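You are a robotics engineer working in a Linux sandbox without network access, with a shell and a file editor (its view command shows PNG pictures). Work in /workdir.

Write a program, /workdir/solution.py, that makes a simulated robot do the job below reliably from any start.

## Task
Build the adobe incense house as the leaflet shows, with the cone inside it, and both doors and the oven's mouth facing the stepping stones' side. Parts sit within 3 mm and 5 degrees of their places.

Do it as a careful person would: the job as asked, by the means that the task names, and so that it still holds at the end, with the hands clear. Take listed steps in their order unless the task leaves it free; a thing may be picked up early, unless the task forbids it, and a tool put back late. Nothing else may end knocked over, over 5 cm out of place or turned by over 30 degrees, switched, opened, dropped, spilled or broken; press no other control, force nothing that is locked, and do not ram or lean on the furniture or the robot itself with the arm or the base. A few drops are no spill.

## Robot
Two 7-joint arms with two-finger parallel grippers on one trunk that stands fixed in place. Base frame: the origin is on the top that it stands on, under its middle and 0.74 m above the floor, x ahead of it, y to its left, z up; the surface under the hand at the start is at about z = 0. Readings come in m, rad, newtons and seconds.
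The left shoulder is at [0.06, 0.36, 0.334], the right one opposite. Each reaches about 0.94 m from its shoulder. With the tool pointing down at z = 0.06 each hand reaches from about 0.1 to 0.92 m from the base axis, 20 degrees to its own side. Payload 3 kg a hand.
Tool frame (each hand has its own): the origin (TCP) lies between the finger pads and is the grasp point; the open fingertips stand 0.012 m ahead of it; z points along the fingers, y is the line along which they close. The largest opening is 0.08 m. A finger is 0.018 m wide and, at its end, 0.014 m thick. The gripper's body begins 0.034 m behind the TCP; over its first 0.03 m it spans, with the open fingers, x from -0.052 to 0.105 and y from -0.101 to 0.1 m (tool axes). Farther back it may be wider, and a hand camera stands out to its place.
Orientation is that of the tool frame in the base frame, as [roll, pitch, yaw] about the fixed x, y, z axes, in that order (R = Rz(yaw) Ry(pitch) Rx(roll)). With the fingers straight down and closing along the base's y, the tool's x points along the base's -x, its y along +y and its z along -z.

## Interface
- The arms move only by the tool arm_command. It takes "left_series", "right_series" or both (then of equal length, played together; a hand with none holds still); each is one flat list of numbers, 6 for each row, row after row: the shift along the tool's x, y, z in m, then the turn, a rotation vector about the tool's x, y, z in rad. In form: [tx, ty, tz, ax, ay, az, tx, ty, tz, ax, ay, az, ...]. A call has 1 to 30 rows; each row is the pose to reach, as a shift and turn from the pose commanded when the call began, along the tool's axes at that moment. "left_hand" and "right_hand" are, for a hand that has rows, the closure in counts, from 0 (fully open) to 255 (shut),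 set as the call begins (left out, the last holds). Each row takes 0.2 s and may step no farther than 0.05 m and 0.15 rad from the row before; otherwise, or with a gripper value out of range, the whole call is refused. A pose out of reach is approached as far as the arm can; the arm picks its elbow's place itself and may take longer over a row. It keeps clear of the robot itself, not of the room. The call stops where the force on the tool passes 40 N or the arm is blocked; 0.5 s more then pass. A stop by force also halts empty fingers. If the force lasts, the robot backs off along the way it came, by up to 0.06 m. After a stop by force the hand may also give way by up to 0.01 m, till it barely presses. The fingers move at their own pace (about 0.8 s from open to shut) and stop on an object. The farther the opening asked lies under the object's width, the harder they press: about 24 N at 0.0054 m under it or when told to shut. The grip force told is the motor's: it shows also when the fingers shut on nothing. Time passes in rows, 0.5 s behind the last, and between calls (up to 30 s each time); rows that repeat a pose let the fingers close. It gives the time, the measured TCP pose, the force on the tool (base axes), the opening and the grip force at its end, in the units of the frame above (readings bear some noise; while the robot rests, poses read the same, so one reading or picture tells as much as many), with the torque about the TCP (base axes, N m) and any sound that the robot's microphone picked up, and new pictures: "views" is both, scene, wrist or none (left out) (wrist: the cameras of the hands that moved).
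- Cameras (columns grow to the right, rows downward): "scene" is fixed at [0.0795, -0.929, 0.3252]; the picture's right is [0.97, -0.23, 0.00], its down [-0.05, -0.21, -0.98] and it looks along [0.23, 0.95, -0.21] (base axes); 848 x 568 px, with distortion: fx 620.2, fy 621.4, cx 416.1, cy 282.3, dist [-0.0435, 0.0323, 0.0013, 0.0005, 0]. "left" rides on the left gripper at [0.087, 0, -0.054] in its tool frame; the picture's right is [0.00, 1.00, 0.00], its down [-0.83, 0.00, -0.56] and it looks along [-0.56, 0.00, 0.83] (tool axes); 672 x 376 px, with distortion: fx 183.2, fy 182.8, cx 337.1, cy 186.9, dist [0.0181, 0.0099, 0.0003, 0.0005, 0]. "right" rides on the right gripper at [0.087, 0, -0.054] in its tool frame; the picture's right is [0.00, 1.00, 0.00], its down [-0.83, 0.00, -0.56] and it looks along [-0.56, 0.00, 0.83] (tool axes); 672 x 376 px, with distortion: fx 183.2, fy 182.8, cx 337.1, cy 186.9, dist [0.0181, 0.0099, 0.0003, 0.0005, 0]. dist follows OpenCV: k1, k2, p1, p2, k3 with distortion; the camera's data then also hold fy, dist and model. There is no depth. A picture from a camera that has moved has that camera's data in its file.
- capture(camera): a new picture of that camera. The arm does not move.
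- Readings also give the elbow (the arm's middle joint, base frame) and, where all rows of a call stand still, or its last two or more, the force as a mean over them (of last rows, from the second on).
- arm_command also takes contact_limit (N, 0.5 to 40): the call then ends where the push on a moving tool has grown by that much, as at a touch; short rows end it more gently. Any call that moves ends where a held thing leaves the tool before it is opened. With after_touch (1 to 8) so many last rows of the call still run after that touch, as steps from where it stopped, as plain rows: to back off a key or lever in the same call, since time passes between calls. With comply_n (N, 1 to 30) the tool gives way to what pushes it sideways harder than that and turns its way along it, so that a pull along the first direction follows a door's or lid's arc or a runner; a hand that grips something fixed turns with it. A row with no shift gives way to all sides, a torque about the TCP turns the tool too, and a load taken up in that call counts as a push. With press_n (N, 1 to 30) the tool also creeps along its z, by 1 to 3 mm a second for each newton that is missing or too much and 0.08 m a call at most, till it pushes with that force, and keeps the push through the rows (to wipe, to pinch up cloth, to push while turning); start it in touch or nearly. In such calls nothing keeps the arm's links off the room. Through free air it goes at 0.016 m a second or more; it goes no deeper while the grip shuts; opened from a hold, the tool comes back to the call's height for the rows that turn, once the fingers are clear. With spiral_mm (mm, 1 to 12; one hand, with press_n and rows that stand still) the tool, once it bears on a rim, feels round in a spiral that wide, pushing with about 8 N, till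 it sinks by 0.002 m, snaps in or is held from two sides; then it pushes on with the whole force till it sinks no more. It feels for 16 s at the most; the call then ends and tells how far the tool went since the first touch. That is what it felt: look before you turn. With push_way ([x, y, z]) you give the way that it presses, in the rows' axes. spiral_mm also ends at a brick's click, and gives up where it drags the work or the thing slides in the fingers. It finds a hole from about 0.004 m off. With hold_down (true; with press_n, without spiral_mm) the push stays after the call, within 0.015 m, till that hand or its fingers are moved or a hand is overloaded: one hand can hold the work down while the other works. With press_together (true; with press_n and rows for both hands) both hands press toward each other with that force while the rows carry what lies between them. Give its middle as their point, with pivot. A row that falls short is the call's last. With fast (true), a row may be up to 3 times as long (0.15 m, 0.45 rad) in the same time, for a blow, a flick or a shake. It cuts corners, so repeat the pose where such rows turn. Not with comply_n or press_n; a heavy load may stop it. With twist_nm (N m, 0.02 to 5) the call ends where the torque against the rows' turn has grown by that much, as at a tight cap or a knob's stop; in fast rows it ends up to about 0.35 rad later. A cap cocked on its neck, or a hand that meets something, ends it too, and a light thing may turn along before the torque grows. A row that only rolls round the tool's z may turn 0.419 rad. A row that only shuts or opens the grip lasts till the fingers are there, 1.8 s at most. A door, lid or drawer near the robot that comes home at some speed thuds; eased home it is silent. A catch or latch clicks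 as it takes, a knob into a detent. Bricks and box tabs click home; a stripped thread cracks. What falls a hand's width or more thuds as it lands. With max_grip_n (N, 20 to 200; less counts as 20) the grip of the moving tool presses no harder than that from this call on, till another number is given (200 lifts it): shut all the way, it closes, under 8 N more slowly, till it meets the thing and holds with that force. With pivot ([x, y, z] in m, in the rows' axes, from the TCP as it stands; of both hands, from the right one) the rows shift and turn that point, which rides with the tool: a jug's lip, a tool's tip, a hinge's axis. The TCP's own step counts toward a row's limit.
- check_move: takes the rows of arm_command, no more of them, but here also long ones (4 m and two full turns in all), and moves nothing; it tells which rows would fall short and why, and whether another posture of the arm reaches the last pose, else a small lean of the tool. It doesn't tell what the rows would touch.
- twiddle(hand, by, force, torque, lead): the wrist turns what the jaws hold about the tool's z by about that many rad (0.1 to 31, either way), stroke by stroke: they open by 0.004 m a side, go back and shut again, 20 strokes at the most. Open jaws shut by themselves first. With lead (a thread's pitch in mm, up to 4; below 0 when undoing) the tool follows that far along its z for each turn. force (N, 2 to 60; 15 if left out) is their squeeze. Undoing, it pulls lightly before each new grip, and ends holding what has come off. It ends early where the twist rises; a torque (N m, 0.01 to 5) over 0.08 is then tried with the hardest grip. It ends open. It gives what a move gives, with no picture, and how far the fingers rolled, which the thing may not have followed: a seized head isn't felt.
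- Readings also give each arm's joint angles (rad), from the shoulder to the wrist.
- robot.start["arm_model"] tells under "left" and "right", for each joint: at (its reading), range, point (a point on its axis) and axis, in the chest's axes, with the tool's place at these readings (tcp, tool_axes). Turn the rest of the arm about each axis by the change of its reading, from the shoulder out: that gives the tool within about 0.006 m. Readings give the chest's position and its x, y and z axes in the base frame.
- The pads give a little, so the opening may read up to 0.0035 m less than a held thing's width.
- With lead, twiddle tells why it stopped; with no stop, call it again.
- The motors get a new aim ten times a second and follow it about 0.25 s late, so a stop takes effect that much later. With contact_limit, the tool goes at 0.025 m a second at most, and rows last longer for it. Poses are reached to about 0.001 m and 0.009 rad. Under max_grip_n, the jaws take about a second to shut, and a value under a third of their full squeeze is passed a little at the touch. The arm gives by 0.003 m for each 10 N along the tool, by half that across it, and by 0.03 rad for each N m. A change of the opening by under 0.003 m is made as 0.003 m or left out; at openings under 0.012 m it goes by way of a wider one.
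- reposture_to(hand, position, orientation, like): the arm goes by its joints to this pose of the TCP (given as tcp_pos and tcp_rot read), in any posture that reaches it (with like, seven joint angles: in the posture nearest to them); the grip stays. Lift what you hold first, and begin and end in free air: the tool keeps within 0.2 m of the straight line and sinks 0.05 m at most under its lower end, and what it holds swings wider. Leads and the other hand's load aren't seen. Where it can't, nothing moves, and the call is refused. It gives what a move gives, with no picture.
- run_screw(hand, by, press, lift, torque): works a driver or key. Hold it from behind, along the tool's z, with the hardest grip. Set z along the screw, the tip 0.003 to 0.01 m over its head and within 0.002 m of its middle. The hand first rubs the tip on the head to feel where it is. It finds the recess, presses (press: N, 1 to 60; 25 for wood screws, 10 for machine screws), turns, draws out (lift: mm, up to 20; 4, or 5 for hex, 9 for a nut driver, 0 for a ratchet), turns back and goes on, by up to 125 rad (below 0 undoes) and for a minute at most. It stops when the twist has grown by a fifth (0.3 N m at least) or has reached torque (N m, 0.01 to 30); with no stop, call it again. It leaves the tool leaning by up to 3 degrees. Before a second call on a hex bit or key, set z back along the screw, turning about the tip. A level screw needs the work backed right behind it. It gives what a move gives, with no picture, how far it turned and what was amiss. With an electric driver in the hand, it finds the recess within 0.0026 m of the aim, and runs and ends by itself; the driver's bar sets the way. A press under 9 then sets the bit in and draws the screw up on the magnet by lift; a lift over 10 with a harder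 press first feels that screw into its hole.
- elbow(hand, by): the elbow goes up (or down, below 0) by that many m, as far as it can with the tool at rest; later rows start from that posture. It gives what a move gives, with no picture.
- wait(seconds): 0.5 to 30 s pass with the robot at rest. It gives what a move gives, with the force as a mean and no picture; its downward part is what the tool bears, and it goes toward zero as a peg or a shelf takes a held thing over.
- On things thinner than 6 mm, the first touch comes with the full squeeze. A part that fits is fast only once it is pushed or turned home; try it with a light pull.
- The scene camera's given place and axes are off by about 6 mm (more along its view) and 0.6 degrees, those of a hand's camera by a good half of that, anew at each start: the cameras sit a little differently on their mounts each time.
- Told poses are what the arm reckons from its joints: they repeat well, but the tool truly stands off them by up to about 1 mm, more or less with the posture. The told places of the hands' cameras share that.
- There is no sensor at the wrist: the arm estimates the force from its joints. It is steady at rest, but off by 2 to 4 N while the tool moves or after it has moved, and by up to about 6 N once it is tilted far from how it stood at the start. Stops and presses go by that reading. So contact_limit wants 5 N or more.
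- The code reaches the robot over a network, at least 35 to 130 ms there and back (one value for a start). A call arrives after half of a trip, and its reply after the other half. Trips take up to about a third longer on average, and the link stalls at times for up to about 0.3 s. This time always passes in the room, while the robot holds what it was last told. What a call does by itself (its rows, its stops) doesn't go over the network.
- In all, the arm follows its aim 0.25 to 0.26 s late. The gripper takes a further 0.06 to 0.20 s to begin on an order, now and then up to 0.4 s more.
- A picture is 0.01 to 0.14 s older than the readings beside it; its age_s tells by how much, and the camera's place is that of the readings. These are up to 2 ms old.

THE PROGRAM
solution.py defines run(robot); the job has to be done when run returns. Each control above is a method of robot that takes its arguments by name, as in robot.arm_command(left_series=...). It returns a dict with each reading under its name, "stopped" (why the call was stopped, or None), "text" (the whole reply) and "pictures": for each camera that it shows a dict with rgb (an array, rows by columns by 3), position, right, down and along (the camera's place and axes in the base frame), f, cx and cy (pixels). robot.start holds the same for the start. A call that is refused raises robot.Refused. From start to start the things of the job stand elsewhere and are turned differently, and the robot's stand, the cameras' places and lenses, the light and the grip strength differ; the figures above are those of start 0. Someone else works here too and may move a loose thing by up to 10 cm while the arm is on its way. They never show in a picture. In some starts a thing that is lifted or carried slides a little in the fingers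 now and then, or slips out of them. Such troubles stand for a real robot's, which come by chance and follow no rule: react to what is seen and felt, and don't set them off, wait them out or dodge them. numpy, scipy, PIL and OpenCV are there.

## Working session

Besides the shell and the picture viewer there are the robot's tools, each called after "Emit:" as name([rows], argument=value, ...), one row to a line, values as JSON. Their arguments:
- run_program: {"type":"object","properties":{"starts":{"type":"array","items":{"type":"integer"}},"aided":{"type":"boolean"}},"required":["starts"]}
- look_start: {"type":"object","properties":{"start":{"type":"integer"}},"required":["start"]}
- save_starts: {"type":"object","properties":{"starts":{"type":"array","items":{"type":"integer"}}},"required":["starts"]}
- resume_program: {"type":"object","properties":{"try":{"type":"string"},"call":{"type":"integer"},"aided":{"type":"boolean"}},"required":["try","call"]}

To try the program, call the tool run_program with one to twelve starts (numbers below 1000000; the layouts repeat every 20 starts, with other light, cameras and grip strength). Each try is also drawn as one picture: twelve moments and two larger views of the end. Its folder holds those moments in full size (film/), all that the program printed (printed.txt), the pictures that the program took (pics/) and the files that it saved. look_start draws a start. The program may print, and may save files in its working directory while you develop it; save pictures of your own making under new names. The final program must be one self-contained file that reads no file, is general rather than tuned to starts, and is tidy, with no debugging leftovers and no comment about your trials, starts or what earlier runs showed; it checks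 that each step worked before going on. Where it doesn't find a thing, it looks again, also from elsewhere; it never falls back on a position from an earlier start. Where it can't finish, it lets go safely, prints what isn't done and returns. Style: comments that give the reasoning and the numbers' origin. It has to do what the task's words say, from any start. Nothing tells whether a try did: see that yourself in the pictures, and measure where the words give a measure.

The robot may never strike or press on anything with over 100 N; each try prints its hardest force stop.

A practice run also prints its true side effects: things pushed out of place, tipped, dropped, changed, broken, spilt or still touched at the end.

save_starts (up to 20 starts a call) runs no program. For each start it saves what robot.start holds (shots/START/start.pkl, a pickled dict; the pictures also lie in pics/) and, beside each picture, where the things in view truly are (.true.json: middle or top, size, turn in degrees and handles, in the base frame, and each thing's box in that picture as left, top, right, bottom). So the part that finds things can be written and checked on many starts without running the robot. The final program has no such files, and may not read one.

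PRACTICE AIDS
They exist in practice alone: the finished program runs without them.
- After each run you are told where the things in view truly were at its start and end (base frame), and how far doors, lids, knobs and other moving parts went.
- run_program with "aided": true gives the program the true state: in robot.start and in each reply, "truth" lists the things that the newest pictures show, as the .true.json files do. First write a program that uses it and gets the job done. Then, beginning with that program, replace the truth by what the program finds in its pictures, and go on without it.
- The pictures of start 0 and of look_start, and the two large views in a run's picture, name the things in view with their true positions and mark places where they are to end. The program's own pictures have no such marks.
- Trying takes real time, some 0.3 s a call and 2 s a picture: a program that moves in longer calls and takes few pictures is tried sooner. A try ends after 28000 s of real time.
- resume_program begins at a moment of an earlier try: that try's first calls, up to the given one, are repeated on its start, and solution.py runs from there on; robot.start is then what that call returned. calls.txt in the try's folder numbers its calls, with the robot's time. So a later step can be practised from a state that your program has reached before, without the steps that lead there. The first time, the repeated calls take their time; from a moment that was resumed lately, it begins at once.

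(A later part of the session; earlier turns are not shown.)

```bash
cd /workdir && cat src/f_arm.py src/g_plan.py
```

```text
# ----------------------------------------------------------------------------
# The arms
# ----------------------------------------------------------------------------

class Trouble(Exception):
    """A step did not go as planned; the message tells what was seen or felt."""


FINGERS_DOWN = np.diag([-1.0, 1.0, -1.0, 1.0])
FULL_OPENING = 0.08
RISE = np.array([0, 0, 1.0, 0, 0, 0])


def stance(x, y, z, heading=0.0, pitch=0.0, roll=0.0):
    """A pose of the tool. With no pitch or roll the fingers point straight down.

    The heading is the way the hand's camera looks, and counts whole turns of the wrist.
    Pitch swings the fingers that way, roll swings them along their closing line."""
    return np.array([x, y, z, heading, pitch, roll], float)


def tool_at(at):
    return pose(at[:3], Rotation.from_euler("ZYX", at[3:] * (1, -1, 1)).as_rotvec()) @ FINGERS_DOWN


def stance_of(tool, near):
    """The stance of a tool pose, with the heading that lies nearest to `near`."""
    axes = tool @ FINGERS_DOWN
    heading = near + wrap(np.arctan2(axes[1, 0], axes[0, 0]) - near)
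    return stance(*tool[:3, 3], heading, np.arcsin(np.clip(axes[2, 0], -1, 1)), np.arctan2(axes[2, 1], axes[2, 2]))


def raised(at, height, lean=0.0):
    """The stance brought up to a height, along a line that leans as pitched fingers would."""
    back = -np.tan(lean)
    return at + max(height - at[2], 0) * stance(back * np.cos(at[3]), back * np.sin(at[3]), 1)


def steps_along(start, waypoints, step, turn, holds=0):
    """Stances along straight legs, no more than `step` and `turn` apart, repeated at corners and at the end."""
    found = []
    for end, following in zip(waypoints, list(waypoints[1:]) + [waypoints[-1]]):
        change = end - start
        count = int(max(np.linalg.norm(change[:3]) / step, np.linalg.norm(change[3:]) / turn)) + 1
        found += [start + change * number / count for number in range(1, count + 1)]
        if unit(change[:3]) @ unit((following - end)[:3]) < 0.8:
            found += [end] * holds
        start = end
    return found


class Arm:
    """Every move is reckoned from the measured pose, which takes out the arm's steady error."""

    def __init__(self, robot, hand):
        self.robot, self.hand, self.side = robot, hand, SIDE[hand]
        self.reply = robot.start
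        self.mount = Mount(robot.start, hand)
        # Out of the other arm's way, 80 mm above the leaflets, and turned to the middle of the headings in use.
        self.home = stance(0.44, 0.72 * self.side, 0.36, -70 * DEG * self.side)

    @property
    def tool(self):
        return tool_pose(self.reply, self.hand)

    @property
    def opening(self):
        return self.reply[self.hand + "_grip_width"]

    @property
    def stance(self):
        return self.stance_for(self.tool)

    def easiest_heading(self, point):
        """By the arm's model the wrist turns 164 degrees either way from here."""
        x, y = point[:2] - SHOULDER[self.hand]
        return np.arctan2(y, x) - self.side * 45 * DEG

    def stance_for(self, tool):
        return stance_of(tool, self.easiest_heading(tool[:2, 3] - 0.207 * tool[:2, 2]))

    def strain(self, at):
        """A rough cost of how near a stance lies to the ends of the joints' ranges; infinite beyond them."""
        heading, pitch, roll = at[3:]
        # By the arm's model the last joint lies 0.207 m behind the fingers and 0.088 m beside the wrist,
        # which can be 0.21 to 0.72 m from the shoulder; a swivelled elbow gains a little more.
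        fingers = np.array([np.sin(pitch) * np.cos(heading), np.sin(pitch) * np.sin(heading), -np.cos(pitch)])
        joint = at[:3] - 0.207 * fingers
        twist = abs(heading - self.easiest_heading(joint))
        joint -= (*SHOULDER[self.hand], 0.334)
        outward = joint * (1, 1, 0)
        reach = np.linalg.norm(joint - 0.088 * unit(outward - fingers * (fingers @ outward)))
        if not 0.15 < reach < 0.7 or twist > 170 * DEG or abs(roll) > 15 * DEG or abs(pitch) > 62 * DEG:
            return np.inf
        return (max(0.28 - reach, 0) / 0.02 + max(reach - 0.55, 0) / 0.05 + max(twist - 125 * DEG, 0) / (12 * DEG)
                + twist / (360 * DEG) + abs(pitch) / (12 * DEG))

    def series(self, stances):
        rows, turn = [], np.zeros(3)
        for at in stances:
            change = inverse(self.tool) @ tool_at(at)
            short = Rotation.from_matrix(change[:3, :3]).as_rotvec()
            # Past half a turn the rotation vector has to grow on, or the wrist would go round the other way.
            turn = min((short, short - 2 * np.pi * unit(short)), key=lambda option: np.linalg.norm(option - turn))
            rows += [*change[:3, 3], *turn]
        return {self.hand + "_series": [float(value) for value in rows]}

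    def can_follow(self, waypoints):
        for step in (0.1, 0.15, 0.2, 0.3):
            rows = steps_along(self.stance, waypoints, step, 4 * step)
            if len(rows) <= 30:
                break
        try:
            reply = self.robot.check_move(**self.series(rows))
        except self.robot.Refused as refusal:
            print(f"The {self.hand} arm's way cannot be checked: {refusal}")
            return False
        if self.hand + " hand would fall short" in reply: show_check(self.hand, rows, reply)  # DEV
        return self.hand + " hand would fall short" not in reply

    def play(self, rows, **options):
        """Run through the rows; gives the reason if the arm stopped on the way."""
        for first in range(0, len(rows), 24):
            part = rows[first:first + 24]
            self.reply = self.robot.arm_command(**self.series(part), **options)
            if self.reply["stopped"]:
                return self.reply["stopped"]
            miss = stance_of(self.tool, part[-1][3]) - part[-1]
            if np.linalg.norm(miss[:3]) > 7 * MM or np.linalg.norm(miss[3:]) > 0.035:
                print("short", show(part[-1]), show(self.stance), self.reply["text"])  # DEV
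                raise Trouble(f"the {self.hand} arm fell short of its aim")
        return None

    def go(self, *waypoints, step=0.04):
        """Through free air. The arm runs a row late, so corners are held for two more rows."""
        stopped = self.play(steps_along(self.stance, waypoints, step, 0.11, 2))
        if stopped:
            raise Trouble(f"the {self.hand} arm stopped: {stopped}")

    def trim(self, at):
        """Close in on a stance. The joints stick and slip, so half a millimetre is the best to hope for."""
        for _ in range(3):
            miss = self.stance - at
            print("     trim", show(miss))  # DEV
            if np.linalg.norm(miss[:2]) < 0.5 * MM and abs(miss[2]) < 0.7 * MM and np.linalg.norm(miss[3:]) < 0.4 * DEG:
                break
            self.go(at)

    def feel(self, at, step):
        """Move with care, `step` to a row; tells whether the hand met something on the way."""
        # 7 N is just above the error of the arm's force reading.
        stopped = self.play(steps_along(self.stance, [at], step, 0.05, 1), contact_limit=7)
        print("     feel", show(self.stance - at), stopped, self.reply[self.hand + "_wrist_force"], self.opening)  # DEV
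        return bool(stopped)

    def grip(self, opening):
        closure = int(round(255 * (1 - opening / FULL_OPENING)))
        self.reply = self.robot.arm_command(**{self.hand + "_series": [0.0] * 6, self.hand + "_hand": closure})

    def look(self):
        self.reply = self.robot.wait(seconds=0.5)
        return View({**self.reply, "pictures": self.robot.capture(camera=self.hand)["pictures"]}, self.hand, self.mount)

    def settle_home(self):
        """Go to the home pose by the joints, which also puts a wandering elbow back upright."""
        angles = Rotation.from_matrix(tool_at(self.home)[:3, :3]).as_euler("xyz")
        try:
            self.reply = self.robot.reposture_to(hand=self.hand, position=self.home[:3].tolist(), orientation=angles.tolist(),
                                                 like=[-0.76, -0.09, 0.0, 2.1, 0.0, 1.13, -1.98])
        except self.robot.Refused as refusal:
            print(f"The {self.hand} arm keeps its posture: {refusal}")
        print("     posture", self.hand, self.reply[self.hand + "_joint angles"])  # DEV


# ----------------------------------------------------------------------------
# Planning: grasps, clearances and routes
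# ----------------------------------------------------------------------------

def in_corridor(at, farthest):
    """The stance, moved out from the arms' feet and the mast, and back to `farthest` from the leaflets."""
    nearest = 0.35 - 0.18 * min(((abs(at[1]) - 0.36) / 0.3) ** 2, 1)
    return stance(np.clip(at[0], nearest, farthest), *at[1:])


class Obstacles:
    """Fixed things, the robot's own body and the table, to measure clearances against."""

    def __init__(self, things):
        self.solids = [(apply(thing.at, piece.points), piece.planes @ inverse(thing.at))
                       for thing in things + KEEP_OUT for piece in thing.shape.pieces]
        self.low = np.array([points.min(0) for points, _ in self.solids])
        self.high = np.array([points.max(0) for points, _ in self.solids])

    def gap(self, things, least=20 * MM, table=True):
        """The least clearance of some things, up to `least`. Face planes give a safe lower bound."""
        for thing in things:
            for piece in thing.shape.pieces:
                points = apply(thing.at, piece.points)
                if table:
                    least = min(least, points[:, 2].min())
                apart = np.maximum(self.low - points.max(0), points.min(0) - self.high).max(1)
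                for number in np.nonzero(apart < least)[0]:
                    other_points, other_planes = self.solids[number]
                    planes = piece.planes @ inverse(thing.at)
                    least = min(least, max(apart[number],
                                           ((points @ other_planes[:, :3].T).min(0) + other_planes[:, 3]).max(),
                                           ((other_points @ planes[:, :3].T).min(0) + planes[:, 3]).max()))
        return least

    def crowding(self, at, opening, lean=0.0, part=None, finger_margin=1 * MM):
        """The cost of coming down to a stance: 0 with room to spare, infinite with none.

        The fingers may touch the part, the rest of the hand may not."""
        finger_gap, hand_gap = 4 * MM, 16 * MM
        for rise in (0, 0.012, 0.03, 0.055, 0.085):
            tool = tool_at(raised(at, at[2] + rise, lean))
            palm, *fingers = hand_things(tool, opening)
            rest = [palm, Thing("hand", FITTINGS, tool)]
            finger_gap, hand_gap = self.gap(fingers, finger_gap), self.gap(rest, hand_gap)
            if part and not rise:
                hand_gap = Obstacles([part]).gap(rest, hand_gap)
            if finger_gap < finger_margin or hand_gap < 5 * MM:
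                return np.inf
        return (4 * MM - finger_gap) / (1.5 * MM) + (16 * MM - hand_gap) / (4 * MM)

    def routes(self, start, end, opening, load=None):
        """Clear ways up, across and down again, lowest first. The load is a thing in the tool's frame."""
        def gap(at):
            tool = tool_at(at)
            carried = [load.moved(tool @ load.at)] if load else []
            return self.gap(hand_things(tool, opening) + [Thing("hand", FITTINGS, tool)] + carried)

        needed = max(0.8 * min(gap(start), gap(end)), 3 * MM)
        # At 0.18 m a carried wall clears the house; at 0.34 m it clears the leaflets.
        for height, farthest, slanting in itertools.product((0.18, 0.25, 0.34), (1.0, 0.36), (True, False)):
            first, last = raised(start, height), raised(end, height)
            way = [in_corridor(at, farthest) for at in [first] + steps_along(first, [last], 0.15, 1.2)]
            if slanting and np.allclose([way[0], way[-1]], [first, last]):
                continue
            if not slanting:
                way = [first] + way + [last]
            checked = steps_along(start, way + [end], 0.02, 0.15) if slanting else steps_along(first, way, 0.02, 0.15)
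            if all(gap(at) > needed for at in checked):
                way = [start] + way + [end]
                yield [at for before, at in zip(way, way[1:]) if not np.allclose(before, at)] or [end]


class Grasp:
    """The tool's pose in a part's frame, the width held, and the openings before and after."""

    def __init__(self, kind, x, floor, heading, pitch, width, spare):
        # The finger's end is 12 mm ahead of the tool's origin and reaches 9.3 mm to each side.
        tip = 12 * np.array([abs(np.sin(pitch)), np.cos(pitch)]) + 9.3 * np.array([np.cos(pitch), abs(np.sin(pitch))])
        # At a beam's end, or laid far over, the fingers reach no farther in than upright ones would.
        back = np.sign(pitch) * (tip[0] - 9.3) * (abs(x) > 40 or abs(pitch) > 40 * DEG)
        self.tool = tool_at(stance((x - back * np.cos(heading)) * MM, -back * np.sin(heading) * MM, (floor + tip[1]) * MM,
                                   heading, pitch))
        # A pitched hand comes and goes along its fingers, away from what it leans away from.
        self.lean = pitch if abs(pitch) > 20 * DEG and "wall" not in kind else 0.0
        self.width = width * MM
        self.wide = (width + 2 * spare) * MM
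        # Between two beams there is room only for the least step that the jaws can make.
        self.loose = (width + (3.3 if spare < 6 else 6)) * MM

    def hover(self, at):
        """The stance for a first look: fingertips above every loose part, and well above this stance."""
        return raised(at, max(0.11, at[2] + 0.045), self.lean)


ANY_WAY, TWO_WAYS = range(0, 360, 15), (0, 180)
# Where to hold each part: x, height of the fingertips, headings, width, and the spare room for each finger
# on the way down (mm, degrees). The fingertips stay a millimetre or more above the rim of the part's seat.
HOLDS = {
    "holder": [(0, 8.5, ANY_WAY, 32.2, 10)],
    "cone": [(0, 10, ANY_WAY, 14.6, 10)],
    "door wall": [(0, 37, TWO_WAYS, 10, 6)],
    "plain wall": [(0, 37, TWO_WAYS, 10, 6)],
    "short wall": [(0, 37, TWO_WAYS, 10, 6)],
    # Beside a short wall there is no room for a finger, but the beams' ends stand out of the house.
    "beam": [(0, 2.5, TWO_WAYS, 10, 5), (49, 1, TWO_WAYS, 10, 5), (-49, 1, TWO_WAYS, 10, 5)],
    "roof": [(BLOCK_AT[0], 10.5, range(0, 360, 90), 18, 8)],
    "room": [(0, 12.5, (90, 270), 42, 10), (0, 21.5, TWO_WAYS, 36, 10)],
    "chimney": [(0, 7, ANY_WAY, 22.2, 10)],
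    # A pad may lie right across the mouth, but not on one edge of it.
    "oven": [(0, 9.5, [angle for angle in ANY_WAY if angle % 180 not in (15, 165)], 41.8, 10)],
    "cactus": [(0, 42, TWO_WAYS, 13, 10)],
}
# The steepest pitches are for parts close to an arm's foot. They tip the camera up, out of the way.
GRASPS = {kind: [Grasp(kind, x, floor, heading * DEG, pitch * DEG, width, spare)
                 for x, floor, headings, width, spare in holds
                 for heading in headings for pitch in (0, -12, 12, -24, 24, -36, 36, -45, -53)]
          for kind, holds in HOLDS.items()}


def pick_options(arms, part, obstacles):
    """(cost, arm, grasp, stance) for each way to take the part where it stands."""
    options = []
    for grasp in GRASPS[part.name]:
        stances = [(arm, arm.stance_for(part.at @ grasp.tool)) for arm in arms]
        strains = [max(arm.strain(at), arm.strain(grasp.hover(at))) for arm, at in stances]
        if min(strains) < np.inf:
            crowding = obstacles.crowding(stances[0][1], grasp.wide, grasp.lean, part)
            options += [(crowding + strain, arm, grasp, at) for strain, (arm, at) in zip(strains, stances)]
    return [option for option in options if option[0] < np.inf]


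class Placing:
    """The costs of setting a part down at any of some goals, each given as (own cost, pose)."""

    def __init__(self, goals, obstacles):
        self.goals, self.obstacles, self.known = goals, obstacles, {}

    def options(self, arm, hold, opening):
        """(cost, goal's number, stance) for an arm whose tool is at `hold` in the part's frame."""
        for number, (own_cost, goal) in enumerate(self.goals):
            tool = goal @ hold
            # For a round part many holds and goals come to the same tool pose.
            key = arm.hand, opening, (tool.round(4) + 0.0).tobytes()
                at = arm.stance_for(tool)
                cost = max(arm.strain(at), arm.strain(at + 0.06 * RISE))
                # Opening fingers may just brush a neighbouring beam, which has play in its notches.
                self.known[key] = cost + (self.obstacles.crowding(at, opening, finger_margin=-0.9 * MM) if cost < np.inf else 0), at
            cost, at = self.known[key]
            if cost < np.inf:
                yield own_cost + cost, number, at


class Attempts:
    """Options by rising cost. One that proves out of reach makes those with like stances dearer."""

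    def __init__(self, costs, limit):
        self.costs, self.limit = np.array(costs, float), limit

    def __iter__(self):
        for _ in range(self.limit):
            if np.isfinite(self.costs).any():
                self.last = self.costs.argmin()
                self.costs[self.last] = np.inf
                yield self.last

    def shun(self, arms, stances, hopeless=True):
        alike = np.array([arm is arms[self.last] for arm in arms])
        apart = np.linalg.norm((np.array(stances) - stances[self.last]) / (0.04, 0.04, 0.04, 0.45, 0.25, 0.25), axis=1)
        self.costs += alike * np.where(hopeless & (apart < 1e-3), np.inf, 2 * np.exp(-apart ** 2))


def plan_transfer(arms, parts, goals, world):
    """The part, arm, grasp and route to it, such that the arm can then also set it on one of the goals."""
    placing = Placing(goals, Obstacles(world.apart_from(parts if len(parts) == 1 else [])))
    obstacles = {part: Obstacles(world.apart_from([part])) for part in parts}
    options = [(cost + more + abs(place[3] - pick[3]) / np.pi + part.failures.get((arm, grasp), 0), part, arm, grasp, pick, place)
               for part in parts for cost, arm, grasp, pick in pick_options(arms, part, obstacles[part])
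               for more, _, place in placing.options(arm, grasp.tool, grasp.loose)]
    if not options:
        return None
    costs, _, users, _, picks, places = zip(*options)
    attempts, approaches = Attempts(costs, 70), {}
    for number in attempts:
        cost, part, arm, grasp, pick, place = options[number]
        load, hover, lift = part.moved(inverse(grasp.tool)), grasp.hover(pick), pick + 12 * MM * RISE
        if (part, arm, grasp) not in approaches:
            way = next(obstacles[part].routes(arm.stance, hover, grasp.wide), None)
            leaving = [load.moved(tool_at(at) @ load.at) for at in steps_along(lift, [hover], 8 * MM, 1)]
            clear = way and obstacles[part].gap(leaving) > 1 * MM and arm.can_follow(way + [pick, lift, hover])
            approaches[part, arm, grasp] = way if clear else None
        way = approaches[part, arm, grasp]
        if not way:
            attempts.shun(users, picks)
            continue
        onward = next(obstacles[part].routes(hover, over_place(load, place, world), grasp.width, load), None)
        if onward and arm.can_follow(way + onward + [place]):
            print("  plan", part.name, arm.hand, f"cost {cost:.1f}", show(pick), show(place), len(way), len(onward), f"{onward[-2][2]:.2f}")  # DEV
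            return part, arm, grasp, way
        attempts.shun(users, places, hopeless=False)
    return None


def over_place(load, place, world):
    """The stance for a first look at a place: with the load above the whole house, which may have been moved."""
    foot = (tool_at(place) @ load.at)[2, 3]
    top = max(apply(item.at, item.shape.points)[:, 2].max() for item in world.group(world.plinth))
    return place + max(top - foot + 12 * MM, 45 * MM) * RISE


def plan_look(arms, thing, side, world):
    """An arm and its route to a close view of one side (a base-frame angle) of a thing, or None."""
    obstacles = Obstacles(world.apart_from([]))
    options = []
    for arm, off, (distance, height), pitch in itertools.product(
            arms, (0, -20, 20, -40, 40, -60, 60), ((0.09, 0.085), (0.1, 0.11), (0.12, 0.14), (0.13, 0.18)), (0, 20, -20)):
        angle = side + off * DEG
        eye = np.r_[thing.centre[:2] + distance * np.array([np.cos(angle), np.sin(angle)]), height]
        tool = tool_at(stance(0, 0, 0, angle + np.pi, pitch * DEG))
        tool[:3, 3] = eye - (tool @ arm.mount.told)[:3, 3]
        at = arm.stance_for(tool)
        cost = max(arm.strain(at), arm.strain(raised(at, 0.11))) + abs(off) / 15 + height / 0.025
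        if cost < np.inf and cast([thing] + world.apart_from([thing]) + BODY, eye, unit(thing.centre - eye)[None])[1][0] == 0:
            options.append((cost + 2 * obstacles.crowding(at, FULL_OPENING, finger_margin=3.9 * MM), arm, at))
    attempts = Attempts([option[0] for option in options], 15)
    for number in attempts:
        cost, arm, at = options[number]
        way = next(obstacles.routes(arm.stance, raised(at, 0.11), FULL_OPENING), None)
        if way and arm.can_follow(way + [at]):
            print("  look plan", thing.name, arm.hand, f"cost {cost:.1f}", show(at))  # DEV
            return arm, way + [at]
        attempts.shun(*list(zip(*options))[1:])
    return None
```

```bash
cd /workdir && cat src/h_world.py
```

```text
# ----------------------------------------------------------------------------
# What is on the table, and where each part belongs
# ----------------------------------------------------------------------------

WORK_AREA = (0.0, 0.62, -0.56, 0.55)
ROUND = ("holder", "cone", "chimney", "barrel")
# Parts whose outline fits at several headings, though only one of them is right.
LOOK_ALIKE_WAYS = {"door wall": 2, "roof": 2, "room": 4, "oven": 24, "cactus": 2}
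# The things to find, large ones first, and what lies in the slots of each (kind, x, y, z in mm).
INVENTORY = [("leaflet", []), ("leaflet", []), ("plinth", []),
             ("rack", [("door wall", 0, -44, 9), ("plain wall", 0, 0, 9), ("short wall", -36, 44, 9), ("short wall", 36, 44, 9)]),
             ("board", [("beam", 0, y, 14) for y in (-38, 0, 38)]),
             ("barrel", []), ("roof", []), ("room", []), ("cactus", []), ("oven", []), ("holder", []), ("chimney", []), ("cone", [])]
# A leaflet is found by its lower edge: paper on one side, table on the other.
LEAFLET_FOOT = Shape([block((-24, 24), (-235, 235), (0, 4), "table"), block((0, 25), (-210, 210), (0, 4), "cream")])
# Beyond the work area stand other kits, which are not looked at.
UNSURVEYED = [Thing("unsurveyed", Shape([block((0, 900), ys, (0, 120), "")]), np.eye(4)) for ys in ((-900, -590), (590, 900))]


class Seat:
    """A place in the house: the pose in the plinth's frame, and how deep the part sinks in there.

    Guides are the parts that bound it along the plinth's x and y. They have play of their own,
    so the seat goes with them."""

    def __init__(self, name, kind, at, z, depth, turn=0, guides=((), ())):
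        self.name, self.kind, self.depth, self.guides = name, kind, depth * MM, guides
        self.at = flat_pose(at[0] * MM, at[1] * MM, turn * DEG, z * MM)
        ways = 24 if kind in ROUND else 1 if kind in LOOK_ALIKE_WAYS else 2
        self.turns = [flat_pose(0, 0, 2 * np.pi * way / ways) for way in range(ways)]


def in_house(x, y):
    return HOUSE_AT[0] + x, HOUSE_AT[1] + y


LONG_WALLS, SHORT_WALLS = ("door wall", "plain wall"), ("left wall", "right wall")
# The leaflet's steps, in its order. In the 14 mm plinth the slots are 6 mm deep, the round recesses 7 mm.
SEATS = [
    Seat("incense holder", "holder", HOUSE_AT, 7, 7),
    Seat("incense cone", "cone", HOUSE_AT, 15, 8, guides=(["incense holder"],) * 2),
    Seat("door wall", "door wall", in_house(0, -33), 8, 6),
    Seat("plain wall", "plain wall", in_house(0, 33), 8, 6),
    Seat("left wall", "short wall", in_house(-51, 0), 8, 66.7, 90, ((), LONG_WALLS)),
    Seat("right wall", "short wall", in_house(51, 0), 8, 66.7, 90, ((), LONG_WALLS)),
    Seat("left beam", "beam", in_house(-26, 0), 54, 20.7, 90, (LONG_WALLS, ())),
    Seat("right beam", "beam", in_house(26, 0), 54, 20.7, 90, (LONG_WALLS, ())),
    Seat("middle beam", "beam", in_house(0, 0), 54, 20.7, 90, (LONG_WALLS, ())),
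    Seat("flat roof", "roof", HOUSE_AT, 64, 10.7, guides=(SHORT_WALLS, LONG_WALLS)),
    Seat("upper room", "room", in_house(*BLOCK_AT), 70.4, 14.2, guides=(["flat roof"],) * 2),
    Seat("chimney pot", "chimney", in_house(*SPIGOT_AT), 70.4, 9.3, guides=(["flat roof"],) * 2),
    # The oven before the cactus, which would be in the hand's way.
    Seat("dome oven", "oven", OVEN_AT, 7, 7),
    Seat("cactus", "cactus", CACTUS_AT, 7, 7),
]


class Item(Thing):
    """A thing of the job, and what is known of it."""

    def __init__(self, kind, at, base=None):
        super().__init__(kind, SHAPES[kind], at)
        self.base = base  # The item that it stands on and moves with.
        self.level = at[2, 3]  # The height of what it stands on.
        self.found = False
        self.failures = {}  # Extra costs of the holds (arm, grasp) that have gone wrong.
        self.views = []  # The views that show it where it is now.
        self.heading_known = kind not in LOOK_ALIKE_WAYS


class World:
    def __init__(self):
        self.items, self.seated, self.views = [], {}, []
        for kind, riders in INVENTORY:
            base = Item(kind, np.eye(4))
            self.items += [base] + [Item(name, pose(np.array(at) * MM), base) for name, *at in riders]
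        self.plinth = next(item for item in self.items if item.name == "plinth")

    def apart_from(self, things):
        return [item for item in self.items if item.found and item not in things] + UNSURVEYED

    def group(self, base):
        return [base] + [item for item in self.items if item.base is base]

    def loose(self, kind):
        return [item for item in self.items if item.name == kind and item.found and item not in self.seated.values()]

    def goal(self, seat):
        """Where the seat is now, in the base frame."""
        at = seat.at.copy()
        for axis, guides in enumerate(seat.guides):
            shifts = [(inverse(self.plinth.at) @ self.seated[other.name].at - other.at)[axis, 3]
                      for other in SEATS if other.name in guides]
            at[axis, 3] += np.mean(shifts) if shifts else 0
        return self.plinth.at @ at

    def goals(self, seat):
        return [(0, self.goal(seat) @ turn) for turn in seat.turns]

    def is_bare(self, views, part, at):
        """Whether the views show nothing but table where the part would stand, and round it."""
        radius = part.shape.radius / MM + 12
        patch = Thing("patch", Shape([turned([(radius, 0), (radius, 0.5)], "table", sides=12)]), at)
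        area, share = colour_match(views, [patch], self.apart_from([])).get("table", (0, 0))
        print(f"     bare {show(at)} {area:.0f} {share:.2f}")  # DEV
        return area > 100 and share > 0.8

    def free_spots(self, part, seat):
        """Goals (cost, pose) on open table; turned as in the house, the part is easiest to take on from there."""
        obstacles = Obstacles(self.apart_from([]))
        radius = part.shape.radius / MM
        probe = Shape([turned([(radius, 0), (radius, 10)], "", sides=12)])
        ranked = []
        for x, y in itertools.product(np.arange(0.2, 0.45, 0.02), np.arange(-0.32, 0.46, 0.02)):
            room = obstacles.gap([Thing("probe", probe, flat_pose(x, y))], 70 * MM, table=False)
            if room > 25 * MM:
                ranked.append(((70 * MM - room) / (20 * MM) + np.hypot(x - 0.32, y / 2) / 0.08, x, y))
        spots = []
        for cost, x, y in sorted(ranked):
            if len(spots) < 7 and all(np.hypot(x - a, y - b) > 0.07 for _, a, b in spots):
                spots += [(cost, x, y)] * int(self.is_bare(self.views, part, flat_pose(x, y)))
        yaw = yaw_of(self.goal(seat))
        return [(cost + abs(turn) / 45 * (part.name in LOOK_ALIKE_WAYS), flat_pose(x, y, yaw + turn * DEG))
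                for cost, x, y in spots for turn in range(-180, 180, 30)]

    def misfit(self, seat, part):
        """How far a part is off its seat: the distance and the angle."""
        offs = [inverse(self.plinth.at @ seat.at @ turn) @ part.at for turn in seat.turns]
        centre = part.shape.centre
        off = min(offs, key=lambda matrix: abs(yaw_of(matrix)))
        angle = tilt_of(off) if part.name in ROUND else Rotation.from_matrix(off[:3, :3]).magnitude()
        return np.linalg.norm(apply(off, centre) - centre), angle

    def update(self, views, held=None):
        """Check all that is known against new views, and search them for the rest."""
        self.views = views
        bases = [item for item in self.items if item.base is None and item is not held]
        for base in bases:
            group = self.group(base)
            if base.found and not self.still_there(views, group):
                print("  not where it was:", base.name)  # DEV
                for item in group:
                    item.found = False
        overviews = [Overview(view) for view in views]
        for base in bases:
            if not base.found:
                self.search(overviews, self.group(base))

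    def still_there(self, views, group):
        trial, others = [item.moved(item.at) for item in group], self.apart_from(group)
        showing = nearest_views(views, trial, others, 5)
        if not showing or group[0].name == "leaflet":
            return True
        if settle(showing, trial, others) < 0.62:
            return False
        for item, fitted in zip(group, trial):
            item.at = fitted.at
        return True

    def search(self, overviews, group):
        base = group[0]
        level = flat_pose(*base.at[:2, 3], yaw_of(base.at)) if len(group) > 1 else base.at
        template, others = [item.moved(inverse(level) @ item.at) for item in group], self.apart_from(group)
        if base.name == "leaflet":
            # A leaflet is only to be kept clear of, so a poorer fit will do.
            needed = 0.45
            trial, support = locate(overviews, template, others, (0.35, 0.62, -0.9, 0.4), np.arange(-15, 16, 3) * DEG,
                                    [Thing("leaflet", LEAFLET_FOOT, np.eye(4))])
        else:
            needed = 0.66
            turns = [0] if base.name in ROUND + ("oven",) else np.arange(0, 360, 10) * DEG
            trial, support = locate(overviews, template, others, WORK_AREA, turns)
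        print("  search", base.name, f"{support:.2f}", show(trial[0].at) if trial else None)  # DEV
        if support < needed:
            return
        for item, fitted in zip(group, trial):
            item.at, item.found = fitted.at, True
            item.views = [overview.view for overview in overviews]
            item.heading_known = item.name not in LOOK_ALIKE_WAYS or item in self.seated.values()

    def judge_heading(self, part):
        """Turn the part to the heading that its views bear out; tells whether they leave no doubt."""
        others = self.apart_from([part])
        views = nearest_views(part.views, [part], others, 6)
        margin = heading_margin(views, part, others, LOOK_ALIKE_WAYS[part.name])
        settle(views, [part], others)
        print("  heading", part.name, f"{margin:.0f}", show(part.at))  # DEV
        # Wrong headings lead by up to 5, from noise alone.
        return margin > 14

    def measure(self, views, part, turn=8 * DEG):
        """Fit a standing part to close views."""
        before = part.at
        part.at = pose((0, 0, part.level - before[2, 3])) @ before
        freedom = Freedom([part], part.at, (5 * MM, 5 * MM, 0.7 * MM), (0, 0, 0 if part.name in ROUND else turn))
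        fit(views, [freedom], self.apart_from([part]))
        record("measure " + part.name, views[-1], self, [freedom])  # DEV
        if freedom.support < 0.6:
            part.at = before
            raise Trouble(f"the {part.name} is not where it was seen")

    def check_surroundings(self, view, part):
        """Someone may have moved a neighbour, perhaps into the hand's way."""
        for base in self.items:
            if base.found and base.base is None and base is not part and base.name not in ("leaflet", "barrel"):
                group = self.group(base)
                area, share = max(colour_match([view], group, self.apart_from(group)).values(), default=(0, 1))
                if area > 150 and share < 0.6: print(f"     neighbour {base.name} {area:.0f} {share:.2f}")  # DEV
                if area > 150 and share < 0.15 and np.linalg.norm(base.centre - view.eye) < 0.35:
                    raise Trouble(f"the {base.name} is not where it was seen")
```

```bash
cd /workdir && cat src/i_job.py
```

```text
# ----------------------------------------------------------------------------
# The job
# ----------------------------------------------------------------------------

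# Stances (x, y, z, heading, pitch; m and degrees) from which the left hand's camera covers its half of
# the work area, mirrored for the right. The second round sees it from other sides.
SURVEYS = [[(0.42, 0.47, 0.27, 0, -15), (0.45, 0.28, 0.27, 0, -25), (0.45, 0.09, 0.27, 0, -25),
            (0.27, 0.06, 0.2, 0, -30), (0.29, 0.2, 0.2, -20, -30), (0.36, 0.33, 0.2, -80, -10)],
           [(0.38, 0.42, 0.22, 40, -15), (0.36, 0.22, 0.22, 60, -15), (0.36, 0.02, 0.2, -30, -25),
            (0.3, 0.0, 0.2, -160, -5), (0.34, 0.2, 0.2, -140, -5), (0.38, 0.4, 0.22, -120, -5)]]
# A hand camera's mount is off by some millimetres and about half a degree.
MOUNT_SPREAD = np.r_[[5 * MM] * 3, [0.5 * DEG] * 3]
# Tries at a seat: twice where it is seen, then one play's width to each side (mm).
NUDGES = [(0, 0), (0, 0), (0.8, 0), (-0.8, 0), (0, 0.8), (0, -0.8)]


def lifted(matrix, height):
    return pose((0, 0, height)) @ matrix


class Load:
    """A part in a hand."""

    def __init__(self, part, arm, grasp, at):
        self.part, self.arm, self.grasp = part, arm, grasp
        self.at = at  # In the tool's frame.

    def stance_for(self, goal):
        return stance_of(goal @ inverse(self.at), self.arm.stance[3])

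    def freedom(self):
        """It can slide and swivel between the pads, and a part held by a round side can also spin."""
        tool = self.arm.tool
        self.part.at = tool @ self.at
        across = unit(np.cross(tool[:3, 1], self.part.at[:3, 2]))
        frame = tool.copy()
        frame[:3, :3] = np.c_[across, tool[:3, 1], np.cross(across, tool[:3, 1])]
        spin = 0 if self.part.name in ROUND else 2 if self.part.name in ("oven", "cactus") else 0.4
        return Freedom([self.part], frame, (1.5 * MM, 0.3 * MM, 1.5 * MM), np.array([0.4, 2, spin]) * DEG)


class Builder:
    def __init__(self, robot):
        self.arms = [Arm(robot, hand) for hand in SIDE]
        self.world = World()
        self.load = None
        self.lean = 0.0  # Of the line along which a hand has come down.

    # ---- Getting an overview

    def park_at_start(self):
        """Up and away from the leaflets, then aside; the arm that is already farther aside goes first."""
        for arm in sorted(self.arms, key=lambda arm: -arm.side * arm.stance[1]):
            up = raised(arm.stance, arm.home[2])
            arm.go(up, stance(0.45, *up[1:]), arm.home)
            arm.settle_home()

    def load_of(self, arm):
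        return self.load if self.load and self.load.arm is arm else None

    def find_way(self, arm, end, onward=()):
        """A route that is clear of all things and that the arm can follow, and go on from; or None."""
        load = self.load_of(arm)
        obstacles = Obstacles(self.world.apart_from([load.part] if load else []))
        routes = obstacles.routes(arm.stance, end, arm.opening, load and load.part.moved(load.at))
        return next((way for way in itertools.islice(routes, 4) if arm.can_follow(way + list(onward))), None)

    def go_home(self, arm):
        way = self.find_way(arm, arm.home)
        if not way:
            # From above the leaflets the joints can take their own way.
            way = [raised(arm.stance, 0.14), in_corridor(raised(arm.stance, 0.2), 0.36)]
            way.append(raised(way[-1], arm.home[2]))
        arm.go(*way)
        arm.settle_home()

    def sweep(self, arm, stops):
        views = []
        for x, y, z, heading, pitch in stops:
            arm.go(stance(x, y * arm.side, z, heading * arm.side * DEG, pitch * DEG))
            views.append(arm.look())
        return views

    def calibrate(self, arm, views):
        """Find the plinth, and by three close views of it the camera's true mount; gives those views."""
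        _, rough = propose([Overview(view) for view in views], [make("plinth", np.eye(4))], [],
                           WORK_AREA, np.arange(0, 360, 6) * DEG, 1)[0]

        def solve(some_views, at):
            freedom = Freedom([make("plinth", at)], at, (15 * MM, 15 * MM, 0.7 * MM), (0.15 * DEG, 0.15 * DEG, 6 * DEG))
            fit(some_views, [freedom], reaches=(12, 8, 6, 4, 3, 2, 2), mount_spread=MOUNT_SPREAD)
            return freedom.support, freedom.things[0].at, arm.mount.error

        guesses = []
        for at in (rough, rough @ flat_pose(0, 0, np.pi)):
            arm.mount.error = np.eye(4)
            guesses.append(solve(nearest_views(views, [make("plinth", at)], [], 4) or views, at))
        support, at, arm.mount.error = max(guesses, key=lambda guess: guess[0])
        if support < 0.75:
            return None
        # Over the plinth's middle the hand is clear of all else, if the plinth is well away from the leaflets.
        x, y = np.clip(at[0, 3], 0.19, 0.32), at[1, 3] * arm.side
        arm.go(stance(x, at[1, 3], 0.18, 40 * DEG * arm.side))
        close = self.sweep(arm, [(x, y, 0.1, heading, 0) for heading in (40, -50, -140)])
        arm.go(raised(arm.stance, 0.2))
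        support = solve(close, at)[0]
        print("  calibrated", arm.hand, f"{support:.2f}", show(arm.mount.error))  # DEV
        return close if support > 0.85 else None

    def first_survey(self):
        views = []
        for arm in self.arms:
            for attempt in range(4):
                own = self.sweep(arm, SURVEYS[attempt // 2])
                close = self.calibrate(arm, own)
                arm.go(stance(0.42, 0.3 * arm.side, 0.3), arm.home)
                arm.settle_home()
                if close:
                    views += own + close
                    break
            else:
                raise Trouble("the plinth was not found")
        self.world.update(views)

    def survey(self, kind):
        """Look over the whole table again, from a second side too if the plinth or this kind of part is missing."""
        for stops in SURVEYS:
            views = []
            for arm in self.arms:
                if not self.load or arm is not self.load.arm:
                    views += self.sweep(arm, stops)
                    self.go_home(arm)
            self.world.update(views, self.load and self.load.part)
            if self.world.plinth.found and (self.load or self.world.loose(kind)):
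                return

    def learn_heading(self, part):
        """Look at the part from the side where its front should be, till that is certain; tells whether it is."""
        # The oven's mouth is its only mark, and has to be seen from close by to be measured.
        sure = part.heading_known or (self.world.judge_heading(part) and part.name != "oven")
        sides = []
        while not sure:
            front = yaw_of(part.at) - np.pi / 2
            untried = [side for side in front + np.array([0, 120, -120, 60, -60, 180]) * DEG
                       if all(abs(wrap(side - other)) > 35 * DEG for other in sides)]
            if not untried:
                return False
            sides.append(untried[0])
            plan = plan_look(self.arms, part, untried[0], self.world)
            if plan:
                arm, way = plan
                arm.grip(FULL_OPENING)
                arm.go(*way[:-1])
                view = arm.look()
                self.world.measure([view], part, 0)
                self.world.check_surroundings(view, part)
                if arm.feel(way[-1], 5 * MM):
                    raise Trouble(f"the hand met something beside the {part.name}")
                part.views.append(arm.look())
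                self.world.measure(part.views[-1:], part, 0)
                sure = self.world.judge_heading(part)
                if sure and part.name == "oven":
                    toward_eye = apply(inverse(part.at), part.views[-1].eye)
                    sure = abs(np.arctan2(toward_eye[0], -toward_eye[1])) < 65 * DEG
                    self.world.measure(part.views[-1:], part)
                arm.go(way[-2])
                self.go_home(arm)
        part.heading_known = True
        return True

    # ---- Taking a part

    def fetch(self, seat):
        """Take a part for the seat; failing a hold that serves there, one to set it aside with."""
        world = self.world
        parts = world.loose(seat.kind)
        if not parts or not world.plinth.found:
            raise Trouble(f"the {seat.kind if world.plinth.found else 'plinth'} was not found")
        plan = all(map(self.learn_heading, parts)) and plan_transfer(self.arms, parts, world.goals(seat), world)
        plan = plan or plan_transfer(self.arms, parts, world.free_spots(parts[0], seat), world)
        if not plan:
            raise Trouble(f"no arm can take the {seat.kind} where it stands")
        self.take(*plan)

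    def take(self, part, arm, grasp, way):
        def target():
            return stance_of(part.at @ grasp.tool, arm.stance[3])

        # The oven's outline tells nothing of its heading, which is known from a better view.
        turn = 0 if part.name == "oven" else 8 * DEG
        arm.grip(grasp.wide)
        arm.go(*way)
        view = arm.look()
        self.world.measure([view], part, turn)
        self.world.check_surroundings(view, part)
        part.failures[arm, grasp] = part.failures.get((arm, grasp), 0) + 1.5
        hover = grasp.hover(target())
        if not arm.can_follow([hover, target(), target() + 12 * MM * RISE, hover]):
            raise Trouble(f"the {part.name} is out of the {arm.hand} arm's reach")
        self.lean = grasp.lean
        arm.go(hover)
        if arm.feel(target(), 5 * MM):
            raise Trouble(f"the hand met something on its way down to the {part.name}")
        self.world.measure([view, arm.look()], part, turn)
        arm.trim(target())
        # Closing centres the part between the pads; the rest of the offset stays.
        off = (inverse(arm.tool) @ part.at @ grasp.tool)[:3, 3] * (1, 0, 1)
        arm.grip(0)
        print("   grip", part.name, arm.opening, arm.reply[arm.hand + "_grip_force"], arm.reply[arm.hand + "_wrist_force"])  # DEV
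        # The pads give by up to 3.5 mm.
        if not -4.5 * MM < arm.opening - grasp.width < 2 * MM:
            raise Trouble(f"the fingers closed to {arm.opening / MM:.1f} mm on the {part.name}")
        self.load = Load(part, arm, grasp, pose(off) @ inverse(grasp.tool))
        part.base, part.views = None, []
        arm.go(arm.stance + 12 * MM * RISE, step=4 * MM)
        arm.go(grasp.hover(arm.stance), step=20 * MM)
        self.lean = 0.0

    # ---- Setting a part down

    def carry(self, goals):
        """Bring the load over the easiest of some goals; gives that goal's number, or None if none is in reach."""
        load, arm = self.load, self.load.arm
        placing = Placing(goals, Obstacles(self.world.apart_from([load.part])))
        options = list(placing.options(arm, inverse(load.at), load.grasp.loose))
        attempts = Attempts([cost + abs(place[3] - arm.stance[3]) / np.pi for cost, _, place in options], 12)
        for attempt in attempts:
            _, number, place = options[attempt]
            way = self.find_way(arm, over_place(load, place, self.world), [place])
            if way:
                arm.go(*way)
                return number
            attempts.shun([arm] * len(options), [option[2] for option in options])
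        return None

    def measure_house(self, view, seat, freedom):
        """Fit the house and one part (by its freedom) to a view, then each guide of the seat by itself."""
        world, part = self.world, freedom.things[0]
        house = [item for item in world.group(world.plinth) if item is not part]
        whole = Freedom(house, world.plinth.at, (3 * MM, 3 * MM, 1 * MM), np.array([0.3, 0.3, 2]) * DEG)
        others = world.apart_from(house + [part])
        fit([view], [whole, freedom], others)
        record("house " + seat.name, view, world, [whole, freedom])  # DEV
        if whole.support < 0.6:
            raise Trouble("the plinth is not where it was seen")
        guides = [world.seated[name] for name in sorted({name for names in seat.guides for name in names})]
        if guides:
            own = [Freedom([guide], guide.at, (0.4 * MM, 0.4 * MM, 0), (0, 0, 0.4 * DEG)) for guide in guides]
            fit([view], own, world.apart_from(guides), (2.5, 2))
            record("guides " + seat.name, None, world, own)  # DEV

    def line_up(self, seat=None):
        """Measure how the load lies in the hand, and where its seat is; gives the view."""
        load = self.load
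        view = load.arm.look()
        freedom = load.freedom()
        if seat:
            self.measure_house(view, seat, freedom)
        else:
            fit([view], [freedom], self.world.apart_from([load.part]))
            record("hand " + load.part.name, view, self.world, [freedom])  # DEV
        if freedom.support < 0.5:
            raise Trouble(f"the {load.part.name} does not lie in the hand as it should")
        load.at = inverse(load.arm.tool) @ load.part.at
        print("     in hand", show(load.at @ load.grasp.tool))  # DEV
        return view

    def seat_load(self, seat, turn):
        load, arm, world = self.load, self.load.arm, self.world

        def over_seat(height, nudge=(0, 0)):
            return load.stance_for(lifted(world.goal(seat), height) @ flat_pose(*np.array(nudge) * MM) @ turn)

        self.line_up(seat)
        height = seat.depth + 4 * MM
        arm.go(raised(over_seat(height), arm.stance[2]))
        if arm.feel(over_seat(height), 5 * MM):
            raise Trouble(f"the {seat.name} met something above its place")
        for nudge in NUDGES:
            self.line_up(seat)
            arm.trim(over_seat(height, nudge))
            arm.feel(over_seat(-1 * MM, nudge), 1.5 * MM)
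            left = arm.stance[2] - over_seat(0)[2]
            print(f"   lowered {seat.name}: {left / MM:.1f} mm left")  # DEV
            if left < 2 * MM:
                return
            height = left + 3 * MM
            arm.go(over_seat(height, nudge), step=2 * MM)
        raise Trouble(f"the {seat.name} does not go in")

    def let_go(self):
        load, arm = self.load, self.load.arm
        load.part.at = arm.tool @ load.at
        load.part.level = load.part.at[2, 3]
        load.part.failures = {}
        arm.grip(load.grasp.loose)
        self.load = None
        arm.go(arm.stance + 40 * MM * RISE, step=5 * MM)

    def set_aside(self, seat):
        """Stand the load on open table, to be taken anew."""
        load, arm, part = self.load, self.load.arm, self.load.part
        goals = self.world.free_spots(part, seat)
        number = self.carry(goals)
        if number is None:
            raise Trouble(f"there is no free spot for the {part.name}")
        goal = goals[number][1]
        if not self.world.is_bare([self.line_up()], part, goal):
            raise Trouble(f"something is on the spot meant for the {part.name}")
        arm.feel(load.stance_for(lifted(goal, -1.5 * MM)), 4 * MM)
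        if arm.stance[2] - load.stance_for(goal)[2] > 3 * MM:
            raise Trouble(f"the {part.name} met something above the table")
        self.let_go()
        part.at, part.level = flat_pose(*part.at[:2, 3], yaw_of(part.at)), 0.0
        part.heading_known &= part.name != "oven"
        part.views = [arm.look()]
        self.world.measure(part.views, part, 0 if part.name == "oven" else 8 * DEG)
        self.go_home(arm)

    def check_seat(self, arm, seat, part):
        spin = 0 if part.name in ROUND else 2
        freedom = Freedom([part], part.at @ pose(part.shape.centre), [1.5 * MM] * 3, np.array([1.5, 1.5, spin]) * DEG)
        self.measure_house(arm.look(), seat, freedom)
        distance, angle = self.world.misfit(seat, part)
        print(f"   seated {seat.name}: {distance / MM:.1f} mm {angle / DEG:.1f} deg", show(inverse(self.world.plinth.at @ seat.at) @ part.at))  # DEV
        if freedom.support < 0.5 or distance > 2.5 * MM or angle > 4 * DEG:
            print("   DOUBT", seat.name)  # DEV
        part.base = self.world.plinth
        self.world.seated[seat.name] = part

    # ---- One step of the leaflet

    def install(self, seat):
        for _ in range(3):
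            if not self.load:
                self.fetch(seat)
            arm, part = self.load.arm, self.load.part
            number = self.carry(self.world.goals(seat)) if part.heading_known else None
            if number is not None:
                self.seat_load(seat, seat.turns[number])
                self.let_go()
                self.check_seat(arm, seat, part)
                self.go_home(arm)
                return
            self.set_aside(seat)
        raise Trouble(f"no arm can bring the {seat.name} to its place")

    def withdraw(self, arm):
        """Back out of wherever the hand is and go home, with the load if it is still there."""
        load = self.load_of(arm)
        if load and arm.opening < load.grasp.width - 4.5 * MM:
            print(f"The {load.part.name} has slipped out of the fingers.")
            load.part.found, self.load, load = False, None, None
        if np.linalg.norm(arm.stance[:3] - arm.home[:3]) > 0.02:
            if not load and arm.reply[arm.hand + "_grip_force"] > 5:
                arm.grip(min(arm.opening + 8 * MM, FULL_OPENING))
            if arm.stance[2] < 0.17:
                low = arm.stance + 12 * MM * RISE
                arm.go(low, raised(low, max(0.11, low[2] + 0.02), self.lean), step=8 * MM)
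            self.lean = 0.0
            self.go_home(arm)

    def build(self):
        self.park_at_start()
        self.first_survey()
        for seat in SEATS:
            print("==", seat.name, self.arms[0].reply["time_s"], self.arms[1].reply["time_s"])  # DEV
            for attempt in range(4):
                try:
                    if attempt:
                        for arm in self.arms:
                            self.withdraw(arm)
                        self.survey(seat.kind)
                    self.install(seat)
                    break
                except Trouble as trouble:
                    print(f"TROUBLE {seat.name}: {trouble}; looking again")
            else:
                raise Trouble(f"the {seat.name} is not in its place")


def run(robot):
    builder = Builder(robot)
    try:
        builder.build()
    except Trouble as trouble:
        print("Not done:", trouble)
```

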